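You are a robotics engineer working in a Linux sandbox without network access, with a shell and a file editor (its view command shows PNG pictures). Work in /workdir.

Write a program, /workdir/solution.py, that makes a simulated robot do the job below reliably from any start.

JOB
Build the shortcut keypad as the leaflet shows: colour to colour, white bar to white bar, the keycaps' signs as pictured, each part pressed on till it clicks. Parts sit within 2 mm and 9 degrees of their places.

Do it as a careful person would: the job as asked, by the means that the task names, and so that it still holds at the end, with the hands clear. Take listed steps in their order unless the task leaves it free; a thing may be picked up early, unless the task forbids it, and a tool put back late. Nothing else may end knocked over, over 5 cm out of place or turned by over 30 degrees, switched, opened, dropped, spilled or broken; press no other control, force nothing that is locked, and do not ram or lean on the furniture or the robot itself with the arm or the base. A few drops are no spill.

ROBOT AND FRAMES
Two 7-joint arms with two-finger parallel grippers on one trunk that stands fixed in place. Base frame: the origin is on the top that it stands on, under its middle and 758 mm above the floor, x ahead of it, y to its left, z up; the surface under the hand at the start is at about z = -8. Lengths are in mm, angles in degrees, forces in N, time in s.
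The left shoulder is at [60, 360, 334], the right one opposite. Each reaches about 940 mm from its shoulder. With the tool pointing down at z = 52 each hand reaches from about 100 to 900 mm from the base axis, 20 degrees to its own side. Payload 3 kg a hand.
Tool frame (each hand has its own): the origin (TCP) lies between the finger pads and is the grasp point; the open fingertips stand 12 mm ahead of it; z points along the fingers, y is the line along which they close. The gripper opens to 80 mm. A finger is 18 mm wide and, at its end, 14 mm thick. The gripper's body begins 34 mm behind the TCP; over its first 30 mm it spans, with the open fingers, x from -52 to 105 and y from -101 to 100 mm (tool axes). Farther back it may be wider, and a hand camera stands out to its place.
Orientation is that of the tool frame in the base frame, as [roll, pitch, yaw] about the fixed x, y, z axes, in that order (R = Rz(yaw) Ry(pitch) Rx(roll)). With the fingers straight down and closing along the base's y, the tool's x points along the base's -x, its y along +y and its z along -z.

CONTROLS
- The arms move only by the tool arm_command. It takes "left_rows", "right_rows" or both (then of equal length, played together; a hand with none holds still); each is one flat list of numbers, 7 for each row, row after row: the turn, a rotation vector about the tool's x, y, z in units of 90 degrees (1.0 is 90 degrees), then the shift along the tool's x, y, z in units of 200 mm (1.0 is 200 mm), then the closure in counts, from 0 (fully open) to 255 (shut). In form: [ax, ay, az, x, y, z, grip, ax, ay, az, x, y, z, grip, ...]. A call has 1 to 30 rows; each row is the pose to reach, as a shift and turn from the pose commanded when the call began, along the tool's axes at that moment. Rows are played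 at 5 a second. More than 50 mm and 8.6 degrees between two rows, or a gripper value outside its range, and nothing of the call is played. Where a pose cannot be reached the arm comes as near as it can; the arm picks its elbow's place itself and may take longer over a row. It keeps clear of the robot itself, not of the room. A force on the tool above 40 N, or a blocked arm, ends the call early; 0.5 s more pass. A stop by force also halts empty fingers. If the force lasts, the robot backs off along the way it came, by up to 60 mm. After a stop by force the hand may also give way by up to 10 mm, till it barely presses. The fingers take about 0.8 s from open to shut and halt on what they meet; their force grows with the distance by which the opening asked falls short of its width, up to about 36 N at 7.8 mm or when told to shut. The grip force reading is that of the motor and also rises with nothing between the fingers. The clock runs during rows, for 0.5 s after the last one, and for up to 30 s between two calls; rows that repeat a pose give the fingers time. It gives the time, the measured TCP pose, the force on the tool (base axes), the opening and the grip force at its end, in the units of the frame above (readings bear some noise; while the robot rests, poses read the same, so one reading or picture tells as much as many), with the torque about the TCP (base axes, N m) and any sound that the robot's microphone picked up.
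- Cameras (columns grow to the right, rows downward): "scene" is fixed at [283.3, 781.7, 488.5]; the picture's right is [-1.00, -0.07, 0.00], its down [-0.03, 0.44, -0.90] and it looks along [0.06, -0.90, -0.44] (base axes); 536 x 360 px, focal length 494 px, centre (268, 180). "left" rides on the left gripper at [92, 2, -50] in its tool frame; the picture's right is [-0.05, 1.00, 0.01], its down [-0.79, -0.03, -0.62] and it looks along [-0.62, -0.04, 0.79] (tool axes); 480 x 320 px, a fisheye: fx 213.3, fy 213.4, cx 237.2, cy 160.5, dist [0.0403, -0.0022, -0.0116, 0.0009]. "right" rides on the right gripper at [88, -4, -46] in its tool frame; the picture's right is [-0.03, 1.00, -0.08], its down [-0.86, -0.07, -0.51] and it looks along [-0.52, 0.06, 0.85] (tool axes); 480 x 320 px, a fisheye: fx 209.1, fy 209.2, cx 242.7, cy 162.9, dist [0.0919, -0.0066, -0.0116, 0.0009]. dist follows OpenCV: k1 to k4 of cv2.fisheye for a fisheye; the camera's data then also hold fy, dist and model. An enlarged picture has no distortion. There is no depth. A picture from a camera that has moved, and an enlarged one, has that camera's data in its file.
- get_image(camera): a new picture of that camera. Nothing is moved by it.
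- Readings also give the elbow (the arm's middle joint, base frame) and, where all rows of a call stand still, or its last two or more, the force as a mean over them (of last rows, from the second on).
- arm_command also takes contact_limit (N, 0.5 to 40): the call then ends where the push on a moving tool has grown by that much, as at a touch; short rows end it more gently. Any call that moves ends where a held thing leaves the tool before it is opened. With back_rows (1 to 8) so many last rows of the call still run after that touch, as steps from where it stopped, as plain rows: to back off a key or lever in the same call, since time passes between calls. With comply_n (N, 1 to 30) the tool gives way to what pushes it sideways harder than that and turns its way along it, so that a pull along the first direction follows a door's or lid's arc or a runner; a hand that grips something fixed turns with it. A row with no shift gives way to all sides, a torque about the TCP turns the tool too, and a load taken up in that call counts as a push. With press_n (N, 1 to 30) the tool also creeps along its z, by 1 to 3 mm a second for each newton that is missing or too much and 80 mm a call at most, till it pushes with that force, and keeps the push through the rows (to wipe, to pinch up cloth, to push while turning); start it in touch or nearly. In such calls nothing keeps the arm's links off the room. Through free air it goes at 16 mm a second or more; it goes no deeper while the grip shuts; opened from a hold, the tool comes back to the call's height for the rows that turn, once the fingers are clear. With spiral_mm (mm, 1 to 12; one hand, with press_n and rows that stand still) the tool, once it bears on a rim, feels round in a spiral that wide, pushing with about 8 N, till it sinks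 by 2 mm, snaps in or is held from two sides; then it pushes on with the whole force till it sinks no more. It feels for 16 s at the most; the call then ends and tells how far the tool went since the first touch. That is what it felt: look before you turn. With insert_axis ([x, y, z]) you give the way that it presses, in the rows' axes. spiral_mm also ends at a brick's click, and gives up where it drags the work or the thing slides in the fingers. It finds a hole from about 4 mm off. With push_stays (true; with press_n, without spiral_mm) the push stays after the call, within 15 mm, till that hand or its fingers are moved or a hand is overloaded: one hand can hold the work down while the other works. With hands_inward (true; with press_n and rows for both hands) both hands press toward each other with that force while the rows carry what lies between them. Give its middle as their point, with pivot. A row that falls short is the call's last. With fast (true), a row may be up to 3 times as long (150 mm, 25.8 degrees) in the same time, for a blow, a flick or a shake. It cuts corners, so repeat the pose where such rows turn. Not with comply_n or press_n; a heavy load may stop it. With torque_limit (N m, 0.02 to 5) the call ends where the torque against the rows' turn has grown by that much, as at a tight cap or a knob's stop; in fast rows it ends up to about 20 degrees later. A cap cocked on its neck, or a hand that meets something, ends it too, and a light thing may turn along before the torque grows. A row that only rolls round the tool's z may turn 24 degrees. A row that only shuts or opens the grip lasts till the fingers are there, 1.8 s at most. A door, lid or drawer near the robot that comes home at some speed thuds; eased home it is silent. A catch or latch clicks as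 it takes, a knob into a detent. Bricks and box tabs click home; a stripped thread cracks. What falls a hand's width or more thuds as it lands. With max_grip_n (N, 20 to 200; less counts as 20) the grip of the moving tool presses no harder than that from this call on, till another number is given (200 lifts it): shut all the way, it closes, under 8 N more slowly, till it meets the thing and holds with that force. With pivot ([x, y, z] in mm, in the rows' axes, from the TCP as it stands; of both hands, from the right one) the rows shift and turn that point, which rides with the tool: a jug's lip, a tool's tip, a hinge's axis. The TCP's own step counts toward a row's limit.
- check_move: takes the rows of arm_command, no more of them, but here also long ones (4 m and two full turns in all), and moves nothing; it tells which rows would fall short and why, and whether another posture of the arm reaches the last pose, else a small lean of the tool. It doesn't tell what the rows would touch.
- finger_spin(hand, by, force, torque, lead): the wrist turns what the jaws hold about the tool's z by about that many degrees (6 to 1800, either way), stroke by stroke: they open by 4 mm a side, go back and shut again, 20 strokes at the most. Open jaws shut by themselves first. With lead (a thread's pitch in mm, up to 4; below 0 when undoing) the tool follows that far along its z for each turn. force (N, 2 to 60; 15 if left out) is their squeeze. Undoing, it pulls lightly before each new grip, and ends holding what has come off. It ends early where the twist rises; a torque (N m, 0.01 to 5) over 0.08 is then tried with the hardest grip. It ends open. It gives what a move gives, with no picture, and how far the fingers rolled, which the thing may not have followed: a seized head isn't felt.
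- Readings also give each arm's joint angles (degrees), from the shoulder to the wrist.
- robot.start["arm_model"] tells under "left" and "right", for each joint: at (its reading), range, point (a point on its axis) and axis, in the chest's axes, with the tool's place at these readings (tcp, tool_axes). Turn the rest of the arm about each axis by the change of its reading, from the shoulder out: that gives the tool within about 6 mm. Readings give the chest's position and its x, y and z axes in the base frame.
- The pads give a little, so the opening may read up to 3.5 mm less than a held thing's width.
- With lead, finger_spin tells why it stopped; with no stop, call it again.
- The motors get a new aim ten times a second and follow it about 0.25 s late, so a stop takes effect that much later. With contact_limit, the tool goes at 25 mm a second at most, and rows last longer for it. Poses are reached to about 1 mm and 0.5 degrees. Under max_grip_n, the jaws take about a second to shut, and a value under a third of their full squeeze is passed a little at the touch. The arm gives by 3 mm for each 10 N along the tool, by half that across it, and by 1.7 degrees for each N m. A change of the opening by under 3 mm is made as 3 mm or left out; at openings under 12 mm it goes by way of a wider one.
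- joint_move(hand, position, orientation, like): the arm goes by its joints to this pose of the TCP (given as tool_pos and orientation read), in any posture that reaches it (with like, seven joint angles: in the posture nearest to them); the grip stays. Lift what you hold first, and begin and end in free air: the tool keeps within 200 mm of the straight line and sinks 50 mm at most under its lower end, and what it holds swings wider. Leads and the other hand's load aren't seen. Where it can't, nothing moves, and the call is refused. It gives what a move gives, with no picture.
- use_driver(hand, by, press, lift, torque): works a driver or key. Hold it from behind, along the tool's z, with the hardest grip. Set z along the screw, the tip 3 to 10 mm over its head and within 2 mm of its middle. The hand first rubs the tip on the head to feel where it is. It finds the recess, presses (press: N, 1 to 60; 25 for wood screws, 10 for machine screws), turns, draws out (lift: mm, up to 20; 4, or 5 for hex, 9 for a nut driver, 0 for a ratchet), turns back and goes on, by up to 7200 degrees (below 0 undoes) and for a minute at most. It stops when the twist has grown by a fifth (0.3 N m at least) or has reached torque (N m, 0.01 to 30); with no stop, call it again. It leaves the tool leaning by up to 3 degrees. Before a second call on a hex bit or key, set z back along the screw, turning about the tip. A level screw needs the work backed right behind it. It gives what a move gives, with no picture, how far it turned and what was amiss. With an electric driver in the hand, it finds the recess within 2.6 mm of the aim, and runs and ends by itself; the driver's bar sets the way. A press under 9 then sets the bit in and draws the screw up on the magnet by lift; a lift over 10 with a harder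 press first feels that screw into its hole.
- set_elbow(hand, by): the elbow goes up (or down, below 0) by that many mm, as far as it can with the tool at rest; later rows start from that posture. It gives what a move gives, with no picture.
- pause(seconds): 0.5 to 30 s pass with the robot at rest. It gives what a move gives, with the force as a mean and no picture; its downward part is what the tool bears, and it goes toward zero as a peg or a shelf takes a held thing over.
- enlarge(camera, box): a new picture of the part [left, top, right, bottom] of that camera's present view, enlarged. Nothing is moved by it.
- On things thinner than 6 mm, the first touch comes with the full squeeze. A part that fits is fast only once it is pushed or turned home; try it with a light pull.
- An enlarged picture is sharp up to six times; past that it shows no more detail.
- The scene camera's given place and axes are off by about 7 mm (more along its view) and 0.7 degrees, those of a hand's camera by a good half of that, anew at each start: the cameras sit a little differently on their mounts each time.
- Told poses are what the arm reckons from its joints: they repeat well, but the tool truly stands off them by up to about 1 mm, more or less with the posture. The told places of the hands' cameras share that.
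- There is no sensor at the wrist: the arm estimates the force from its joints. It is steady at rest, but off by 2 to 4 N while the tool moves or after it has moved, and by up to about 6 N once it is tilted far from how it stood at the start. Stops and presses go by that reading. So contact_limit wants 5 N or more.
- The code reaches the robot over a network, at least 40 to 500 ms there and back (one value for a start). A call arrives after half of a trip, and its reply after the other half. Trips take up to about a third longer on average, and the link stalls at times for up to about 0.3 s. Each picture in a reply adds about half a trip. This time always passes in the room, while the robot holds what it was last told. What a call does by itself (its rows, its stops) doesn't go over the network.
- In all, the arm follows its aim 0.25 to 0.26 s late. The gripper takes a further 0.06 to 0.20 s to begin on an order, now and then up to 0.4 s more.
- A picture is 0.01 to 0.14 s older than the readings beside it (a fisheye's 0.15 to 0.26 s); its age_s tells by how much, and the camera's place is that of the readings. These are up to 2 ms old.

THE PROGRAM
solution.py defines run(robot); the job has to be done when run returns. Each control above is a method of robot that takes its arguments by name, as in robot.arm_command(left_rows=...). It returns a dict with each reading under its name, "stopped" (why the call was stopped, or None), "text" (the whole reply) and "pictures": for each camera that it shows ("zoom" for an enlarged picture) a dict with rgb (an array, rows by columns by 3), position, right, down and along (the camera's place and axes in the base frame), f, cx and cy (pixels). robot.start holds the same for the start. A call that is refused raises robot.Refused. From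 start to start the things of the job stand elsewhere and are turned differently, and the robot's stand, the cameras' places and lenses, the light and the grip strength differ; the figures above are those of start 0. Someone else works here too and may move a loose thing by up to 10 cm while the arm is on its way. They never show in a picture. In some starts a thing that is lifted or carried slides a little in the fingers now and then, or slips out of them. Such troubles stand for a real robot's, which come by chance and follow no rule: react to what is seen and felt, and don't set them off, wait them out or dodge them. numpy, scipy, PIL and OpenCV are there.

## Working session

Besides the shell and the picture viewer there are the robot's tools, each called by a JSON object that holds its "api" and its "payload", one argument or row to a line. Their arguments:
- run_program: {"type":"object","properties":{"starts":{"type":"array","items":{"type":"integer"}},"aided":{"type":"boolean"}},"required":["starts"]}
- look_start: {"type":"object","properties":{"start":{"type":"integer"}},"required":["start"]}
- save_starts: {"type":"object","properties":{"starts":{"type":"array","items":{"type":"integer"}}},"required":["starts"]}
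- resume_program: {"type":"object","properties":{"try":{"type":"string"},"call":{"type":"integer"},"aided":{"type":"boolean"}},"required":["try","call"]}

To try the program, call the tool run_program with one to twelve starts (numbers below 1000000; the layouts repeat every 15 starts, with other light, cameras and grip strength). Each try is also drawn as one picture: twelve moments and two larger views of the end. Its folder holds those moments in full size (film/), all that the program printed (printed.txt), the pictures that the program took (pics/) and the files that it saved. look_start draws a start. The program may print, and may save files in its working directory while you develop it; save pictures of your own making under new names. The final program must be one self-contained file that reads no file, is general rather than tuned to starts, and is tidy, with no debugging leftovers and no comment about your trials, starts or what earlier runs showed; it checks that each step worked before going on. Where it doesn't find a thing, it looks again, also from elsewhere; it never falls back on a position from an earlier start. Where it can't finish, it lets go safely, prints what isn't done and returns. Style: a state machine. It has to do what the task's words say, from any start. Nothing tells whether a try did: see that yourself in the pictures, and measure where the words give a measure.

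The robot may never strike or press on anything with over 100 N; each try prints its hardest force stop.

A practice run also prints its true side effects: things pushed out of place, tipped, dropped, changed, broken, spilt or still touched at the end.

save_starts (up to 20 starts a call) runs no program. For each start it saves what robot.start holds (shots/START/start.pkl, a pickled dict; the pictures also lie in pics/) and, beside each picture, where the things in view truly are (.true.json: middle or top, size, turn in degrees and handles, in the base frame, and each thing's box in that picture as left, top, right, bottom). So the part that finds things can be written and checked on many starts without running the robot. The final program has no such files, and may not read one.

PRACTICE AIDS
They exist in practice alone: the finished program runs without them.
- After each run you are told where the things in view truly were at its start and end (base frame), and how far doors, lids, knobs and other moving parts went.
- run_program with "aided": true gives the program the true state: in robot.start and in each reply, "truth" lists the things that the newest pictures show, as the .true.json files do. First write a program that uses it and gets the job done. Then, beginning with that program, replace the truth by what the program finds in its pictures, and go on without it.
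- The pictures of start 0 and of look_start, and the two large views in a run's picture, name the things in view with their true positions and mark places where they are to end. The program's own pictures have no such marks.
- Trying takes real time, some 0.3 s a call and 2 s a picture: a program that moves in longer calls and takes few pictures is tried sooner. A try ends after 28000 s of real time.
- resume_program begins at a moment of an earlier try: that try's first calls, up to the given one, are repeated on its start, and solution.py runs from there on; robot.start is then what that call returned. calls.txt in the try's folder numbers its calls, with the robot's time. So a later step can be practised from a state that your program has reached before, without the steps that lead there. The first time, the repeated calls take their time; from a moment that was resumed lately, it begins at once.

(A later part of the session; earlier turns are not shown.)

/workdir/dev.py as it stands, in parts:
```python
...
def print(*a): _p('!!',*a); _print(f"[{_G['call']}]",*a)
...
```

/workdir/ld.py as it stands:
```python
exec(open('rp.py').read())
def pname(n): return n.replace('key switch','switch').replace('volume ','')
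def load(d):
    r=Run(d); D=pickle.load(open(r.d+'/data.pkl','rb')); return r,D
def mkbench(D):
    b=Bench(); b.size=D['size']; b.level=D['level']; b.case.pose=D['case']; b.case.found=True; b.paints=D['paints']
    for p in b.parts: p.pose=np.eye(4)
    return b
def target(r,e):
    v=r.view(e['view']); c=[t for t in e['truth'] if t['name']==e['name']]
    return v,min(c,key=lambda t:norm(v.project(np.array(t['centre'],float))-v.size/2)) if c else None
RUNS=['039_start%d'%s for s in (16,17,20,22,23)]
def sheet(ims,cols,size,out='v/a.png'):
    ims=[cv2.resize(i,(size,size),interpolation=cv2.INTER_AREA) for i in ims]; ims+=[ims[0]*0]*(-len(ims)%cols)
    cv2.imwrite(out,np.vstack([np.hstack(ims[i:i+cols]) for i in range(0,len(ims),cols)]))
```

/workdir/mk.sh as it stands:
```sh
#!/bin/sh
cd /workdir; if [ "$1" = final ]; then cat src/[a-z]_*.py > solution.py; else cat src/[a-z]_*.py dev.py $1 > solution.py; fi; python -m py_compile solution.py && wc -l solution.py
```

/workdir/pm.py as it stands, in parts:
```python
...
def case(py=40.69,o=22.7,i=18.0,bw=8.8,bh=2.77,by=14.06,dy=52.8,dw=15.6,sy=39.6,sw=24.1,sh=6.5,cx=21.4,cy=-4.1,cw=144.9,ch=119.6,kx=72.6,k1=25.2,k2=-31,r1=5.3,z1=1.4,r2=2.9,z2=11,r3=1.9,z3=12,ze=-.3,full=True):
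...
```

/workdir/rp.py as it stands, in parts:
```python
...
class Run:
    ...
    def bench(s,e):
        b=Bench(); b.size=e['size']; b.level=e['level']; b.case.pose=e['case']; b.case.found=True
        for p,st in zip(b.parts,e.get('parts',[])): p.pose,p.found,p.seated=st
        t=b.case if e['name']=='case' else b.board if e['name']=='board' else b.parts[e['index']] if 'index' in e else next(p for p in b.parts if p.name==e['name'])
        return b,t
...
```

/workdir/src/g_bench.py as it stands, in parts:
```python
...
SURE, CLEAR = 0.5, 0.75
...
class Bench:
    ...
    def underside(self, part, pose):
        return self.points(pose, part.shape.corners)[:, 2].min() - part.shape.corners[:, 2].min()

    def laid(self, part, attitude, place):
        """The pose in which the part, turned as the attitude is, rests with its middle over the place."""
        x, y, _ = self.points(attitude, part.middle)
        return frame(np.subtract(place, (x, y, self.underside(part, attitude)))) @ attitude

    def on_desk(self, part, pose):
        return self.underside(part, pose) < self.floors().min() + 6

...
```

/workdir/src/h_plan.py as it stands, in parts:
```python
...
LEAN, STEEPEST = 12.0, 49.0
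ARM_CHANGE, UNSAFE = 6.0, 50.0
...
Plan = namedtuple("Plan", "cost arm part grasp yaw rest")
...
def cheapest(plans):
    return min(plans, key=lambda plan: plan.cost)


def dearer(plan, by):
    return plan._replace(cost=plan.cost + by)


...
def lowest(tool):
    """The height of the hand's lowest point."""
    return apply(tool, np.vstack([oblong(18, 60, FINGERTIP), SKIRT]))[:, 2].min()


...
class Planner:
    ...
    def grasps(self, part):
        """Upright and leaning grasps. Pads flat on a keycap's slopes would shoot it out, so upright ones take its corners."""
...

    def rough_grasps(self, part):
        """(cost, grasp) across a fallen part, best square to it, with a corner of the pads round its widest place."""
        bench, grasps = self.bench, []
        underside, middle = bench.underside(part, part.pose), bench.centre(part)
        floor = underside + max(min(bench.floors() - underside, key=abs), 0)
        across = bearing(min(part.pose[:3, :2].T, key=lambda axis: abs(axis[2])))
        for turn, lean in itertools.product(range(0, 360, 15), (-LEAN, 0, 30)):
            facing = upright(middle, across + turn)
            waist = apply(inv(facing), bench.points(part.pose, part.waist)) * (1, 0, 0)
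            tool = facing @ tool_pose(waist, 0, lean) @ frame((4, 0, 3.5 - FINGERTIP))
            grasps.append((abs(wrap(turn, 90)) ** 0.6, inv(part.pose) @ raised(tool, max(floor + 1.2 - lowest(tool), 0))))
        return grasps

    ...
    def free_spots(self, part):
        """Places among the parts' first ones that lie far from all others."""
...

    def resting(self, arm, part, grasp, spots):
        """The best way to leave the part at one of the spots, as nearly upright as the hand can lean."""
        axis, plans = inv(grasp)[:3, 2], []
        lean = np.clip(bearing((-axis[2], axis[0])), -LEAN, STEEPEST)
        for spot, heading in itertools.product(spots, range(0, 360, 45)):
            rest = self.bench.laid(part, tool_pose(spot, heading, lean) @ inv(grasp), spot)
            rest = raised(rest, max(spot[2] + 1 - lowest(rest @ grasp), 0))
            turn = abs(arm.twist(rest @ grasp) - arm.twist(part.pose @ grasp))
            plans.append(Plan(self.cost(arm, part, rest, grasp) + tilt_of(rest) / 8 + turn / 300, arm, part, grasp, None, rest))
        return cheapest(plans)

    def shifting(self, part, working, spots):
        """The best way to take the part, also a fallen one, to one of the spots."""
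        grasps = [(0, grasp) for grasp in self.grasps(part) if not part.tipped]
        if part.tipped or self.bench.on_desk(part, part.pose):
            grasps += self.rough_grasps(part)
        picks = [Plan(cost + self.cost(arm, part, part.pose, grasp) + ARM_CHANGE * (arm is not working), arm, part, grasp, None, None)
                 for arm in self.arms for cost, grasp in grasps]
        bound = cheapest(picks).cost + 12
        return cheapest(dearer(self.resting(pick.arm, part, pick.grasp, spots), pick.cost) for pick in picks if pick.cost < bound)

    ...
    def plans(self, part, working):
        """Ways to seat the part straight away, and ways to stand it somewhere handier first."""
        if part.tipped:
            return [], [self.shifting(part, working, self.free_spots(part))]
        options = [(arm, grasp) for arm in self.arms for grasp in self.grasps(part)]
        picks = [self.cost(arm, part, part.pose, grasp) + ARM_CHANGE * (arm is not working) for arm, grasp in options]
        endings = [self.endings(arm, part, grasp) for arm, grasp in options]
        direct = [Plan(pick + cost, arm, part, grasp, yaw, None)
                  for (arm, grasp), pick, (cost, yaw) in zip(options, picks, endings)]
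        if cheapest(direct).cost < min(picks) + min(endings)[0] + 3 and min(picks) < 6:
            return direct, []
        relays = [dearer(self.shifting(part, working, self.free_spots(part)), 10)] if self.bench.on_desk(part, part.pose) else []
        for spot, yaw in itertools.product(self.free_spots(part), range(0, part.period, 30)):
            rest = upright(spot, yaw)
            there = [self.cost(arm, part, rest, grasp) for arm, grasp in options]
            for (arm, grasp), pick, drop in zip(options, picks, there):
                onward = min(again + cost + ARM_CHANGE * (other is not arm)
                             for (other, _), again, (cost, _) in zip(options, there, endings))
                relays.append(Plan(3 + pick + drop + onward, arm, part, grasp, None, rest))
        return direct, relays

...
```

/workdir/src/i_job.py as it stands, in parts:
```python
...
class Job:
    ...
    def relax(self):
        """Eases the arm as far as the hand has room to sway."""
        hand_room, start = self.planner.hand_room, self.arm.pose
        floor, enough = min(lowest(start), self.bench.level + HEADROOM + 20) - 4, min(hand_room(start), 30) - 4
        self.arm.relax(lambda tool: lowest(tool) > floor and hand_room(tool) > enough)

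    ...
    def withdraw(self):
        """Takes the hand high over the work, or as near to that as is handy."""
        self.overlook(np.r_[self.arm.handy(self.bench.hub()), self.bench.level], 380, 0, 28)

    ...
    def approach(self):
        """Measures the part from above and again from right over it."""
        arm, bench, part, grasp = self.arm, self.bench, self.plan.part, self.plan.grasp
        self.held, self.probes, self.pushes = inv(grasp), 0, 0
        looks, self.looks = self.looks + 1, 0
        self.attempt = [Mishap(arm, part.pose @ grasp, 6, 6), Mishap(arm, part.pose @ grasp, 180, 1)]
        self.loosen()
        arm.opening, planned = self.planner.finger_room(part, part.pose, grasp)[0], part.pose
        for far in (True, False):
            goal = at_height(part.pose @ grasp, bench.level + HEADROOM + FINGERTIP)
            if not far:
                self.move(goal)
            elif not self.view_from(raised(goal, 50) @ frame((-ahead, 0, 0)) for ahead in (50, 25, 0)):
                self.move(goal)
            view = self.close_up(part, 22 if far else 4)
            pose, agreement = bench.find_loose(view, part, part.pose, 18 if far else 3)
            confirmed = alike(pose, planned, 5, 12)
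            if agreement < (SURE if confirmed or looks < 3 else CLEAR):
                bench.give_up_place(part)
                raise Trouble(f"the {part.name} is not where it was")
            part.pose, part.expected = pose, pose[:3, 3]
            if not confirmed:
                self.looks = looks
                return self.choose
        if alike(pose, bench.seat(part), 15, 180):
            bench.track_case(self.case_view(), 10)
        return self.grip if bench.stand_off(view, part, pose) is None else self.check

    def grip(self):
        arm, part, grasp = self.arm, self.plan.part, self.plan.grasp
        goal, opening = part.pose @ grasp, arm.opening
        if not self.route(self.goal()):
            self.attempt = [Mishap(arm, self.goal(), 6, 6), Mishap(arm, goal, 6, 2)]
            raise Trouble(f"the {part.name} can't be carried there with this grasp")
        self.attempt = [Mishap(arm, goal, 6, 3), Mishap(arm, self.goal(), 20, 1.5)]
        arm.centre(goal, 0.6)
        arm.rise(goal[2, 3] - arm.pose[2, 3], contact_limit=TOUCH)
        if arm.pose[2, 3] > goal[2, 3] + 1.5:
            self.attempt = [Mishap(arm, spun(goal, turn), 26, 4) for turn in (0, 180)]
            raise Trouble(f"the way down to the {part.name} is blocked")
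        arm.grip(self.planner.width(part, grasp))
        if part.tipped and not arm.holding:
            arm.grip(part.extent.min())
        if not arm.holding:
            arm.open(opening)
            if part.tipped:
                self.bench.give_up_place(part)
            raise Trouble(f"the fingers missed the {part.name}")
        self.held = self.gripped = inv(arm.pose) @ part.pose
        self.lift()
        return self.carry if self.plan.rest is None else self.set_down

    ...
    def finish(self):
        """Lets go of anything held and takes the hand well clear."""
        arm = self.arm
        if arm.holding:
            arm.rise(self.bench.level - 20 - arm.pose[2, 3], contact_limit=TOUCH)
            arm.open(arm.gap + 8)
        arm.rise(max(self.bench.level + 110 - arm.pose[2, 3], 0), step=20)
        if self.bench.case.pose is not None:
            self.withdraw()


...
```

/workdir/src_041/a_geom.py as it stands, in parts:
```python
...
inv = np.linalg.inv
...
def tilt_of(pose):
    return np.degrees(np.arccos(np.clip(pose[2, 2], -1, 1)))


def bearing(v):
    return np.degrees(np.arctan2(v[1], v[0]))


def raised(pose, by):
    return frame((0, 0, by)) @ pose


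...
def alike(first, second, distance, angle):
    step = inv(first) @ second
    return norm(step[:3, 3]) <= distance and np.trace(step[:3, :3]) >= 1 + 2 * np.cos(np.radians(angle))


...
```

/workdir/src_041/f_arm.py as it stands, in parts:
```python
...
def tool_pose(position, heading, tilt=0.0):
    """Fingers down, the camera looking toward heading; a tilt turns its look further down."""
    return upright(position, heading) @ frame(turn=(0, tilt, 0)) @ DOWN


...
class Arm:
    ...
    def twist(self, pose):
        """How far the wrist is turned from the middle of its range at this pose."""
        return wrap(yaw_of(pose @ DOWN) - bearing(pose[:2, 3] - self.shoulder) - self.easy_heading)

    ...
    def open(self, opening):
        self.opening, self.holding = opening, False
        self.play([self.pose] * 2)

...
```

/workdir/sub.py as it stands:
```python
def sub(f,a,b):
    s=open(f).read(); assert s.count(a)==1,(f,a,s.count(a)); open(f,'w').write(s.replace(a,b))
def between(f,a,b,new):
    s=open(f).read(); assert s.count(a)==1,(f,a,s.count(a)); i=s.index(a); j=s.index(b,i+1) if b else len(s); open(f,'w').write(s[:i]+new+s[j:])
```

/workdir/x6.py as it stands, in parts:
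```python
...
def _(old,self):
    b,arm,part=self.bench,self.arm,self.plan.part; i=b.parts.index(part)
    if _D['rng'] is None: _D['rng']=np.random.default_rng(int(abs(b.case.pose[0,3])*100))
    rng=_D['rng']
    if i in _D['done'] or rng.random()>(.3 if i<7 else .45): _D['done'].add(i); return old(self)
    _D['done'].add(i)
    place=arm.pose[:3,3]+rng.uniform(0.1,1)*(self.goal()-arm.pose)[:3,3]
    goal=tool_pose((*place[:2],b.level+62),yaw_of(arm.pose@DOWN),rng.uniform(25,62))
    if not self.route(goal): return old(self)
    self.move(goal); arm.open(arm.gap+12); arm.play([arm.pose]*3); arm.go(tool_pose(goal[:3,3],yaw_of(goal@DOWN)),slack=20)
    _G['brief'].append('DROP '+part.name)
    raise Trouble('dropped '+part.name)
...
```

```bash
cd /workdir && cp -r src src_043 && cat src/b_shape.py src/d_fit.py
```

```text
# ---------------------------------------------------------------- edge models

PAINT = {"red": (190, 52, 48), "green": (55, 160, 75), "yellow": (210, 170, 42),
         "blue": (45, 90, 200), "orange": (215, 103, 47), "purple": (118, 68, 180),
         "white": (235, 235, 235), "dark": (68, 68, 70), "black": (30, 30, 32)}
CHROMA = unit([[2, -1, -1], [0, 1, -1]]).T.astype(np.float32)


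def chroma_of(colour):
    return 0.8 * np.log(np.add(PAINT[colour], 20.0)) @ CHROMA


def contrasts(inside, outside="dark"):
    """Directions, in log colour, of the step into a paint from another: in plain light and under glare."""
    step = np.log(np.add(PAINT[inside], 20.0) / np.add(PAINT[outside], 20.0))
    hue = step - step.mean()
    return unit([step if inside in ("white", "black") else hue, hue if norm(hue) > 0.1 else step])


def oblong(width, depth, z, x=0.0, y=0.0):
    return np.array([[x + a * width / 2, y + b * depth / 2, z]
                     for a, b in ((-1, -1), (1, -1), (1, 1), (-1, 1))])


def disc(radius, z, x=0.0, y=0.0, sides=32):
    a = np.arange(sides) * 2 * np.pi / sides
    return np.c_[x + radius * np.cos(a), y + radius * np.sin(a), np.full(sides, z)]


def flanks(corners):
    """Points on the walls under a top with these corners."""
    rim = np.vstack(np.linspace(corners, np.roll(corners, 1, 0), 40))
    return np.vstack([rim - (0, 0, depth) for depth in (0, 8, 16)])


def cross(span, stroke, z):
    arm = np.array([[stroke, -stroke, 0], [span, -stroke, 0], [span, stroke, 0]]) / 2
    return np.vstack([apply(upright((0, 0, z), a), arm) for a in (0, 90, 180, 270)])


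class Shape:
    """Points along a thing's edges, and the convex solids that can hide edges."""

    def __init__(self, spacing):
        self.spacing = spacing
        self.tints = [None]
        self.solids = []
        self.corners = np.zeros((0, 3))
        self.table = np.zeros((0, 18))

    def edge(self, a, b, inward, faces, tint, rounding=0.0, crease=True):
        if tint not in self.tints:
            self.tints.append(tint)
        a, b = np.asarray(a, float), np.asarray(b, float)
        count = max(1, int(norm(b - a) / self.spacing))
        rest = np.r_[unit(b - a), unit(inward), faces[0], faces[1], self.tints.index(tint), rounding, crease]
        rows = [np.r_[a + (b - a) * (k + 1) / (count + 1), rest] for k in range(count)]
        self.table = np.vstack([self.table, rows])

    def mark(self, corners, tint=None):
        """A flat marking; its corners run anticlockwise as seen from outside."""
        following = np.roll(corners, -1, axis=0)
        face = unit(np.cross(corners, following).sum(0))
        for a, b in zip(corners, following):
            self.edge(a, b, np.cross(face, b - a), (face, face), tint)

    def solid(self, rings, tint=None, rounding=0.0, creases=False, edges=True):
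        """A convex body through level rings of corners, lowest first."""
        corners = np.vstack(rings)
        self.corners = np.vstack([self.corners, corners])
        walls = np.unique(ConvexHull(corners).equations.round(5), axis=0)
        self.solids.append(walls)
        if not edges:
            return
        middle, n = corners.mean(0), len(rings[0])
        faces = [unit(np.cross(np.roll(low, -1, axis=0) - low, high - low)) for low, high in zip(rings, rings[1:])]
        faces = [np.tile([0, 0, -1.0], (n, 1))] + faces + [np.tile([0, 0, 1.0], (n, 1))]
        for k, ring in enumerate(rings):
            for i in range(n):
                a, b = ring[i], ring[(i + 1) % n]
                self.edge(a, b, middle - a, (faces[k][i], faces[k + 1][i]), tint, rounding, creases)
                if k:
                    self.edge(rings[k - 1][i], a, middle - a, (faces[k][i - 1], faces[k][i]),
                              tint, rounding, creases and n == 4)

    def plug(self, rings):
        """A dark body under a part; it lies in shadow, and so has no edges, unless it is seen from below."""
        self.solid(rings, edges=False)
        for ring in rings:
            self.mark(ring[::-1])

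# ---------------------------------------------------------------- pictures and model fitting

GLARE = 200  # next to anything this bright, an edge counts whatever its colours


def camera_pose(picture):
    left, _, right = np.linalg.svd(np.array([picture["right"], picture["down"], picture["along"]], float).T)
    pose = frame(picture["position"])
    pose[:3, :3] = left @ right
    return pose


class Mount:
    """Where a hand's camera sits on the tool: as told, and as calibrated."""

    def __init__(self, told):
        self.told = told
        self.true = told.copy()
        self.calibrated = False


class View:
    """An enlarged, and so undistorted, picture of a hand's camera."""

    def __init__(self, picture, mount, gap):
        self.rgb = np.ascontiguousarray(picture["rgb"], np.uint8)
        self.f = picture["f"]
        self.centre = np.array([picture["cx"], picture["cy"]]) - 0.5
        self.size = np.array(self.rgb.shape[1::-1])
        self.mount, self.gap = mount, gap
        self.tool = camera_pose(picture) @ inv(mount.told)
        self.log = np.log(self.rgb.astype(np.float32) + np.float32(6 + 0.15 * self.rgb.mean()))

    @property
    def camera(self):
        return self.tool @ self.mount.true

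    def pixels(self, local):
        return local[..., :2] / np.maximum(local[..., 2:], 1.0) * self.f + self.centre

    def project(self, points):
        return self.pixels(apply(inv(self.camera), points))

    def on_level(self, pixels, z):
        """Where the rays through these pixels meet the height z."""
        flat = (np.asarray(pixels, float) - self.centre) / self.f
        camera = self.camera
        rays = np.concatenate([flat, np.ones_like(flat[..., :1])], -1) @ camera[:3, :3].T
        return camera[:3, 3] + rays * (z - camera[2, 3]) / np.minimum(rays[..., 2:], -1e-3)

    def sample(self, image, pixels):
        columns, rows = np.clip(np.rint(pixels), 0, self.size - 1).astype(int).T
        return image[rows, columns]

    def shows(self, pixels, margin=3):
        return ((pixels > margin) & (pixels < self.size - 1 - margin)).all(-1)


def hidden(points, eye, solids):
    """Which points lie behind one of the convex solids, seen from the eye."""
    behind = np.zeros(len(points), bool)
    for walls in solids:
        start = points @ walls[:, :3].T + walls[:, 3] + 0.1
        rise = walls[:, :3] @ eye + walls[:, 3] + 0.1 - start
        meets = -start / np.where(abs(rise) < 1e-9, 1e-9, rise)
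        behind |= np.where(rise < 0, meets, 0).max(1, initial=0) < np.where(rise >= 0, meets, 1).min(1, initial=1)
    return behind


class Outline:
    """The edge points of a shape that a view shows; poses are in the camera's frame."""

    def __init__(self, view, shape, pose, blockers=()):
        table, eye = shape.table, inv(pose)[:3, 3]
        sight = unit(eye - table[:, :3])
        first, second = (table[:, 9:12] * sight).sum(1) > 0.03, (table[:, 12:15] * sight).sum(1) > 0.03
        keep = (first != second) | (first & (table[:, 17] > 0))
        keep[keep] = ~hidden(table[keep, :3], eye, shape.solids)
        facing = keep.sum()
        for other, other_pose in blockers:
            back = inv(other_pose)
            keep[keep] = ~hidden(apply(back @ pose, table[keep, :3]), back[:3, 3], other.solids)
        keep[keep] = view.shows(view.pixels(apply(pose, table[keep, :3])))
        table, sight, outer = table[keep], sight[keep], (first != second)[keep]
        across = unit(np.cross(table[:, 3:6], sight))
        across *= np.sign((across * table[:, 6:9]).sum(1))[:, None]
        bulge = np.where(outer[:, None], -across, unit(table[:, 9:12] + table[:, 12:15]))
        self.view = view
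        self.in_sight = keep.sum() / max(facing, 1)
        self.points = table[:, :3] + bulge * table[:, 16:17]
        self.tint = table[:, 15].astype(int)
        self.tints = shape.tints
        self.pixels = self.at(pose)
        along = unit(view.pixels(apply(pose, self.points + 0.1 * table[:, 3:6])) - self.pixels)
        normals = along[:, ::-1] * (1, -1)
        inward = view.pixels(apply(pose, self.points + 0.1 * across)) - self.pixels
        self.normals = normals * np.sign((normals * inward).sum(1))[:, None]
        depth = apply(pose, self.points)[:, 2].mean() if len(table) else pose[2, 3]
        self.px_per_mm = view.f / max(depth, 20.0)

    def at(self, pose):
        return self.view.pixels(apply(pose, self.points))

    def snap(self, reach):
        """Looks across each edge, up to reach pixels, for the picture's own edge."""
        if not len(self.points):
            self.targets, self.found = self.pixels, np.zeros(0, bool)
            return
        steps = np.arange(-np.ceil(reach) - 4, np.ceil(reach) + 4.1, 0.5)
        along = self.normals[:, ::-1] * (1, -1)
        profile = 0
        for side in np.linspace(-1, 1, 7) * np.clip(0.4 * self.px_per_mm, 1, 4):
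            grid = ((self.pixels + side * along)[:, None] + steps[:, None] * self.normals[:, None]).astype(np.float32)
            profile = profile + cv2.remap(self.view.log, grid, None, cv2.INTER_LINEAR, borderMode=cv2.BORDER_REPLICATE)
        slope = gaussian_filter1d(profile, 2.0, axis=1, order=1) * (2 / 7)
        wanted = np.array([contrasts(*t).T if t else np.zeros((3, 2)) for t in self.tints])[self.tint]
        steep = norm(slope, axis=2)
        tinted = (self.tint > 0) & (self.view.sample(self.view.rgb, self.pixels + steps[0] * self.normals).min(1) < GLARE)
        strength = np.sqrt(steep * np.where(tinted[:, None], (slope @ wanted).max(2).clip(0), steep))
        middle, inner = strength[:, 1:-1], steps[1:-1]
        peaks = (middle >= strength[:, :-2]) & (middle >= strength[:, 2:]) & (abs(inner) <= reach)
        merit = peaks * middle ** 0.7 * np.exp(-0.7 * (inner / reach) ** 2)
        k, rows = merit.argmax(1) + 1, np.arange(len(merit))
        before, top, after = strength[rows, k - 1], strength[rows, k], strength[rows, k + 1]
        offset = steps[k] + 0.25 * np.clip((before - after) / np.minimum(before - 2 * top + after, -1e-9), -1, 1)
        self.targets = self.pixels + offset[:, None] * self.normals
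        self.found = peaks[rows, k - 1] & (top > 0.025)

    def errors(self, pose):
        return ((self.at(pose) - self.targets) * self.normals).sum(1)[self.found]

    def agreement(self, pose):
        """The share of the edge points that lie on an edge of the picture; small marks weigh more."""
        close = abs(self.errors(pose)) < max(0.8, 0.2 * self.px_per_mm)
        weights = np.maximum(np.bincount(self.tint), 10.0)[self.tint] ** -0.7
        return weights[self.found][close].sum() / max(weights.sum(), 2)

    def chroma(self, colour):
        """The colour that the picture has just inside the edges of this paint."""
        painted = np.array([tint is not None and tint[0] == colour for tint in self.tints])[self.tint]
        inside = (self.pixels + 1.2 * self.px_per_mm * self.normals)[painted]
        return np.median(self.view.sample(self.view.log, inside) @ CHROMA, axis=0) if len(inside) else np.zeros(2)


def refine(terms, poses_of, start, spread, reaches=(1.0, 0.6, 0.4, 0.4), centre=None):
    """Moves the parameters till the shapes' edges lie on the pictures' edges.

    terms: (view, shape, blockers); poses_of(parameters) gives each term's pose in its camera's frame;
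    spread: how far each parameter is expected to lie from centre (zero if left out).
    Gives the parameters and each term's agreement.
    """
    x, spread = np.array(start, float), np.asarray(spread, float)
    centre = np.zeros(len(x)) if centre is None else centre
    for reach in reaches:
        outlines = [Outline(view, shape, pose, blockers) for (view, shape, blockers), pose in zip(terms, poses_of(x))]
        noise, tolerance = [], []
        for outline in outlines:
            pixels = max(reach * outline.px_per_mm, 1.5 + reach)
            outline.snap(pixels)
            noise += [max(0.7, 0.12 * outline.px_per_mm)] * outline.found.sum()
            tolerance += [pixels / 4] * outline.found.sum()

        def errors(at):
            return np.concatenate([outline.errors(pose) for outline, pose in zip(outlines, poses_of(at))])

        now = errors(x)
        slopes = np.array([(errors(x + 1e-3 * step) - now) / 1e-3 for step in np.eye(len(x))]).T
        change = np.zeros(len(x))
        for _ in range(6):
            weight = 1 / (1 + ((now + slopes @ change) / tolerance) ** 2) ** 2 / np.square(noise)
            change = -np.linalg.solve(slopes.T * weight @ slopes + np.diag(spread ** -2),
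                                      slopes.T @ (weight * now) + (x - centre) / spread ** 2)
        x += change
    return x, [outline.agreement(pose) for outline, pose in zip(outlines, poses_of(x))]


def edge_maps(image, tints):
    """For each tint and each of 16 directions, how much of an edge each pixel has (0 to 1)."""
    image = cv2.GaussianBlur(image, (0, 0), 0.7)
    gx, gy = cv2.Sobel(image, cv2.CV_32F, 1, 0, scale=0.125), cv2.Sobel(image, cv2.CV_32F, 0, 1, scale=0.125)
    maps = np.zeros((len(tints), 16) + image.shape[:2], np.float32)
    for i, tint in enumerate(tints):
        wanted = contrasts(*tint)[0].astype(np.float32) if tint else None
        dx, dy = (gx @ wanted, gy @ wanted) if tint else (gx, gy)
        slopes = [dx * float(np.cos(k * np.pi / 8)) + dy * float(np.sin(k * np.pi / 8)) for k in range(8)]
        slopes = slopes + [-s for s in slopes] if tint else [norm(s, axis=2) for s in slopes] * 2
        for k in range(16):
            excess = np.maximum(slopes[k] - abs(slopes[(k + 4) % 16]), 0)
            maps[i, k] = excess / (excess + 0.08)
    return maps


def search(view, shape, guesses, reach, grain, blockers=()):
    """Slides each guessed pose (camera frame) over the picture, up to reach mm in steps of grain mm.

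    Gives (score, index of the guess, shift in pixels), best first.
    """
    outlines = [Outline(view, shape, guess, blockers) for guess in guesses]
    seen = [outline for outline in outlines if len(outline.points) >= 8]
    if not seen:
        return []
    shrink = max(1.0, grain * seen[0].px_per_mm)
    half = int(np.ceil(reach * seen[0].px_per_mm / shrink))
    every = np.vstack([outline.pixels for outline in seen])
    corner = every.min(0) - (half + 2) * shrink
    extent = np.ceil((every.max(0) - corner) / shrink).astype(int) + half + 3
    warp = np.array([[shrink, 0, corner[0]], [0, shrink, corner[1]]])
    image = cv2.warpAffine(cv2.GaussianBlur(view.log, (0, 0), 0.4 * shrink), warp, (int(extent[0]), int(extent[1])),
                           flags=cv2.INTER_LINEAR | cv2.WARP_INVERSE_MAP, borderMode=cv2.BORDER_REPLICATE)
    windows = sliding_window_view(edge_maps(image, shape.tints), (2 * half + 1,) * 2, axis=(2, 3))
    results = []
    for index, outline in enumerate(outlines):
        if len(outline.points) < 8:
            continue
        some = np.unique(np.linspace(0, len(outline.points) - 1, 160).astype(int))
        cell = np.rint((outline.pixels[some] - corner) / shrink).astype(int) - half
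        way = np.rint(bearing(outline.normals[some].T) / 22.5).astype(int) % 16
        votes = windows[outline.tint[some], way, cell[:, 1], cell[:, 0]].mean(0)
        row, column = np.unravel_index(votes.argmax(), votes.shape)
        results.append((float(votes[row, column]), index, (np.array([column, row]) - half) * shrink))
    return sorted(results, key=lambda result: -result[0])
```

```bash
cd /workdir && cat t36.py lg.sh br.sh sm.sh; grep -n "GAVE UP\|Setback" runs/043_start29*/printed.txt | head -40
```

```text
exec(open('ld.py').read())
from multiprocessing import Pool
cv2.setNumThreads(1)
r=Run(sys.argv[1]); lo,hi=int(sys.argv[2]),int(sys.argv[3])
def work(e):
    b,t=r.bench(e); v=r.view(e['view']); B=[x for x in r.log if x['name']=='board']
    if B: b.board.pose=B[0]['pose']
    t0=time.time(); p,q=b.find_loose(v,t,e['guess'],t.extent[0]/2+2 if e['state']=='survey' else 18)
    return f"v{e['view']} {e['name']} was q{e['q']:.2f} t{tilt_of(e['pose']):.0f} u{b.underside(t,e['pose'])-b.level:.1f} | q{q:.2f} f{b.flaws(v,t,p):.2f} t{tilt_of(p):.0f} u{b.underside(t,p)-b.level:.1f} {b.points(p,t.middle)} {time.time()-t0:.1f}s"
print('\n'.join(Pool(2).map(work,[e for e in r.log if lo<=e['view']<=hi and e['index']>=0 and e['state'] in('survey','approach')])))
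#!/bin/bash
# lg.sh run from to [width] : log lines between call numbers (runs of check lines cut to two)
awk -v a=$2 -v b=$3 '{ if (match($0,/^ +#[0-9]+/)) {s=substr($0,RSTART,RLENGTH); sub(/ +#/,"",s); n=s+0} else if ($1=="==") n=$4+0; if ($1=="check:") k++; else {if (k>2 && n>=a && n<=b) print " ... " k " checks"; k=0}; if (n>=a && n<=b && k<=2) print }' runs/$1*/log.txt | sed -e 's/  */ /g' -e 's/check: .*(row /check (row /' -e 's/ (1 is at the shoulder)//' -e 's/ F \[[^]]*, \([^],]*\)\]/ Fz \1/' | cut -c1-${4:-170}
#!/bin/bash
# brief view of a stretch of a log
./lg.sh $1 $2 $3 400 | grep -E "^==|^!!|PLAN|find_loose|TRUTH|stopped" | grep -vE "== (recover|grip)" | sed -E -e 's/ d \[[^]]*\]\[[^]]*\]//' -e 's/ t=[0-9]+ real=[0-9]+//' -e 's/find_loose //' -e 's/\]\[[^]]*\]/]/' -e "s/([0-9]{2})\.[0-9]+/\1/g" | sed -e ':a;N;$!ba;s/\n TRUTH/ T/g' | cut -c1-${4:-150}
#!/bin/bash
# one-line-ish summary per run folder
for d in "$@"; do echo "--- $d"; grep -hE "CAL|TOUCH" $d/log.txt | sed -e 's/  */ /g' | cut -c1-70 | tr '\n' ' '; echo
echo -n " cost:"; grep PLAN $d/log.txt | awk '{printf " %s",$3}'; echo
echo -n " stand:"; grep STAND $d/log.txt | sed -e 's/\[.*//' | awk '{printf " %s",$NF}'; echo " | spirals $(grep -c spiral_mm $d/log.txt) snaps $(grep -c 'heard: snap' $d/log.txt) short $(grep -c 'check:' $d/log.txt)"
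grep -hE "passed its limit|left the tool|thud" $d/log.txt | sed -e 's/  */ /g' | cut -c1-190 | head -5
done
1:[128] Setback in carry: dropped yellow switch
2:[146] Setback in approach: the yellow switch is not where it was
3:[198] Setback in approach: the yellow switch is not where it was
4:[213] Setback in approach: the yellow switch is not where it was
5:[227] Setback in approach: the yellow switch is not where it was
6:[430] GAVE UP yellow switch
7:[592] Setback in align: the arm fell short of its pose
8:[614] Setback in align: the arm fell short of its pose
9:[680] Setback in carry: dropped blue switch
10:[773] Setback in carry: dropped green keycap
11:[822] Setback in carry: stopped in row 8 (right hand): the held thing left the tool; the commanded pose is now the measured one
12:[941] Setback in carry: dropped red keycap
13:[1083] Setback in carry: dropped orange keycap
14:[1099] Setback in grip: the way down to the orange keycap is blocked
15:[1152] Setback in grip: the orange keycap can't be carried there with this grasp
```

```bash
cd /workdir && cat > e.py <<'EOF'
from sub import *
f='src/i_job.py'
sub(f,'''        """Measures the part from above and again from right over it."""''',
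'''        """Measures the part from above and again from close by, unless the board or the case hides it from there."""''')
sub(f,'''            confirmed = alike(pose, planned, 5, 12)
''','''            if agreement < SURE and not far and bench.on_desk(part, part.pose):
                return self.grip
            confirmed = alike(pose, planned, 5, 12)
''')
sub(f,'''        if self.bench.case.pose is not None:
            self.withdraw()''','''        if self.bench.case.pose is not None:
            self.relax()
            self.withdraw()''')
f='src/h_plan.py'
sub(f,"(-LEAN, 0, 30)):","(-LEAN, 0, 30, 45)):")
between(f,"    def resting(self","    def shifting(self",'''    def resting(self, arm, part, grasp, spots):
        """The best way to leave the part at one of the spots, as nearly upright as the hand can lean;
        if it will fall back, turned round for the next try."""
        axis, plans = inv(grasp)[:3, 2], []
        lean = np.clip(bearing((-axis[2], axis[0])), -LEAN, STEEPEST)
        for spot, heading in itertools.product(spots, range(0, 360, 45)):
            rest = self.bench.laid(part, tool_pose(spot, heading, lean) @ inv(grasp), spot)
            rest = raised(rest, max(spot[2] + 1 - lowest(rest @ grasp), 0))
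            turn, tilt = abs(arm.twist(rest @ grasp) - arm.twist(part.pose @ grasp)), tilt_of(rest)
            falls_back = part.tipped and (tilt > 38 or part.kind == "display") and tilt > tilt_of(part.pose) - 55
            cost = self.cost(arm, part, rest, grasp) + tilt / 8 + (8 + abs(turn - 150) / 30 if falls_back else turn / 300)
            plans.append(Plan(cost, arm, part, grasp, None, rest))
        return cheapest(plans)

''')
between(f,'''        if part.tipped:
            return [], [self.shifting''','''        relays = [dearer(self.shifting''','''        options = [(arm, grasp) for arm in self.arms for grasp in self.grasps(part) if self.feasible(part, grasp)]
        picks = [self.cost(arm, part, part.pose, grasp) + ARM_CHANGE * (arm is not working) for arm, grasp in options]
        endings = [self.endings(arm, part, grasp) for arm, grasp in options]
        direct = [Plan(pick + cost, arm, part, grasp, yaw, None)
                  for (arm, grasp), pick, (cost, yaw) in zip(options, picks, endings)]
        if part.tipped:
            return direct, [] if direct and cheapest(direct).cost < 15 else [self.shifting(part, working, self.free_spots(part))]
        if cheapest(direct).cost < min(picks) + min(endings)[0] + 3 and min(picks) < 6:
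            return direct, []
''')
sub(f,'''    def rough_grasps(self, part):''','''    def feasible(self, part, grasp):
        """Whether the hand can lean as far as the part is tipped, with both fingers off the floor."""
        tool = part.pose @ grasp
        lean = bearing((-tool[2, 2], tool[2, 0]))
        return not part.tipped or (abs(tool[2, 1]) < 0.1 and -LEAN < lean < STEEPEST
                                   and lowest(tool) > self.bench.underside(part, part.pose) + 0.8)

    def rough_grasps(self, part):''')
sub(f,"grasps = [(0, grasp) for grasp in self.grasps(part) if not part.tipped]","grasps = [(0, grasp) for grasp in self.grasps(part) if self.feasible(part, grasp)]")
EOF
python e.py && ./mk.sh x1.py && cat ld.py && python - <<'EOF'
import glob
exec(''.join(open(f).read() for f in sorted(glob.glob('/workdir/src/[a-z]_*.py'))))
for l in (-12,0,30):
    t=tool_pose((0,0,0),40,l); print(l, bearing((-t[2,2],t[2,0])))
EOF
```

```text
2035 solution.py
exec(open('rp.py').read())
def pname(n): return n.replace('key switch','switch').replace('volume ','')
def load(d):
    r=Run(d); D=pickle.load(open(r.d+'/data.pkl','rb')); return r,D
def mkbench(D):
    b=Bench(); b.size=D['size']; b.level=D['level']; b.case.pose=D['case']; b.case.found=True; b.paints=D['paints']
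    for p in b.parts: p.pose=np.eye(4)
    return b
def target(r,e):
    v=r.view(e['view']); c=[t for t in e['truth'] if t['name']==e['name']]
    return v,min(c,key=lambda t:norm(v.project(np.array(t['centre'],float))-v.size/2)) if c else None
RUNS=['039_start%d'%s for s in (16,17,20,22,23)]
def sheet(ims,cols,size,out='v/a.png'):
    ims=[cv2.resize(i,(size,size),interpolation=cv2.INTER_AREA) for i in ims]; ims+=[ims[0]*0]*(-len(ims)%cols)
    cv2.imwrite(out,np.vstack([np.hstack(ims[i:i+cols]) for i in range(0,len(ims),cols)]))
-12 -12.0
0 0.0
30 29.999999999999996
```

```bash
cd /workdir && cp x6.py x7.py && python - <<'EOF'
s=open('/workdir/x7.py').read()
s=s.replace("rng.random()>(.3 if i<7 else .45)","rng.random()>(1.1 if i==0 else .3 if i<7 else .25)")
open('/workdir/x7.py','w').write(s)
EOF
./mk.sh x7.py
```

```text
2072 solution.py
```

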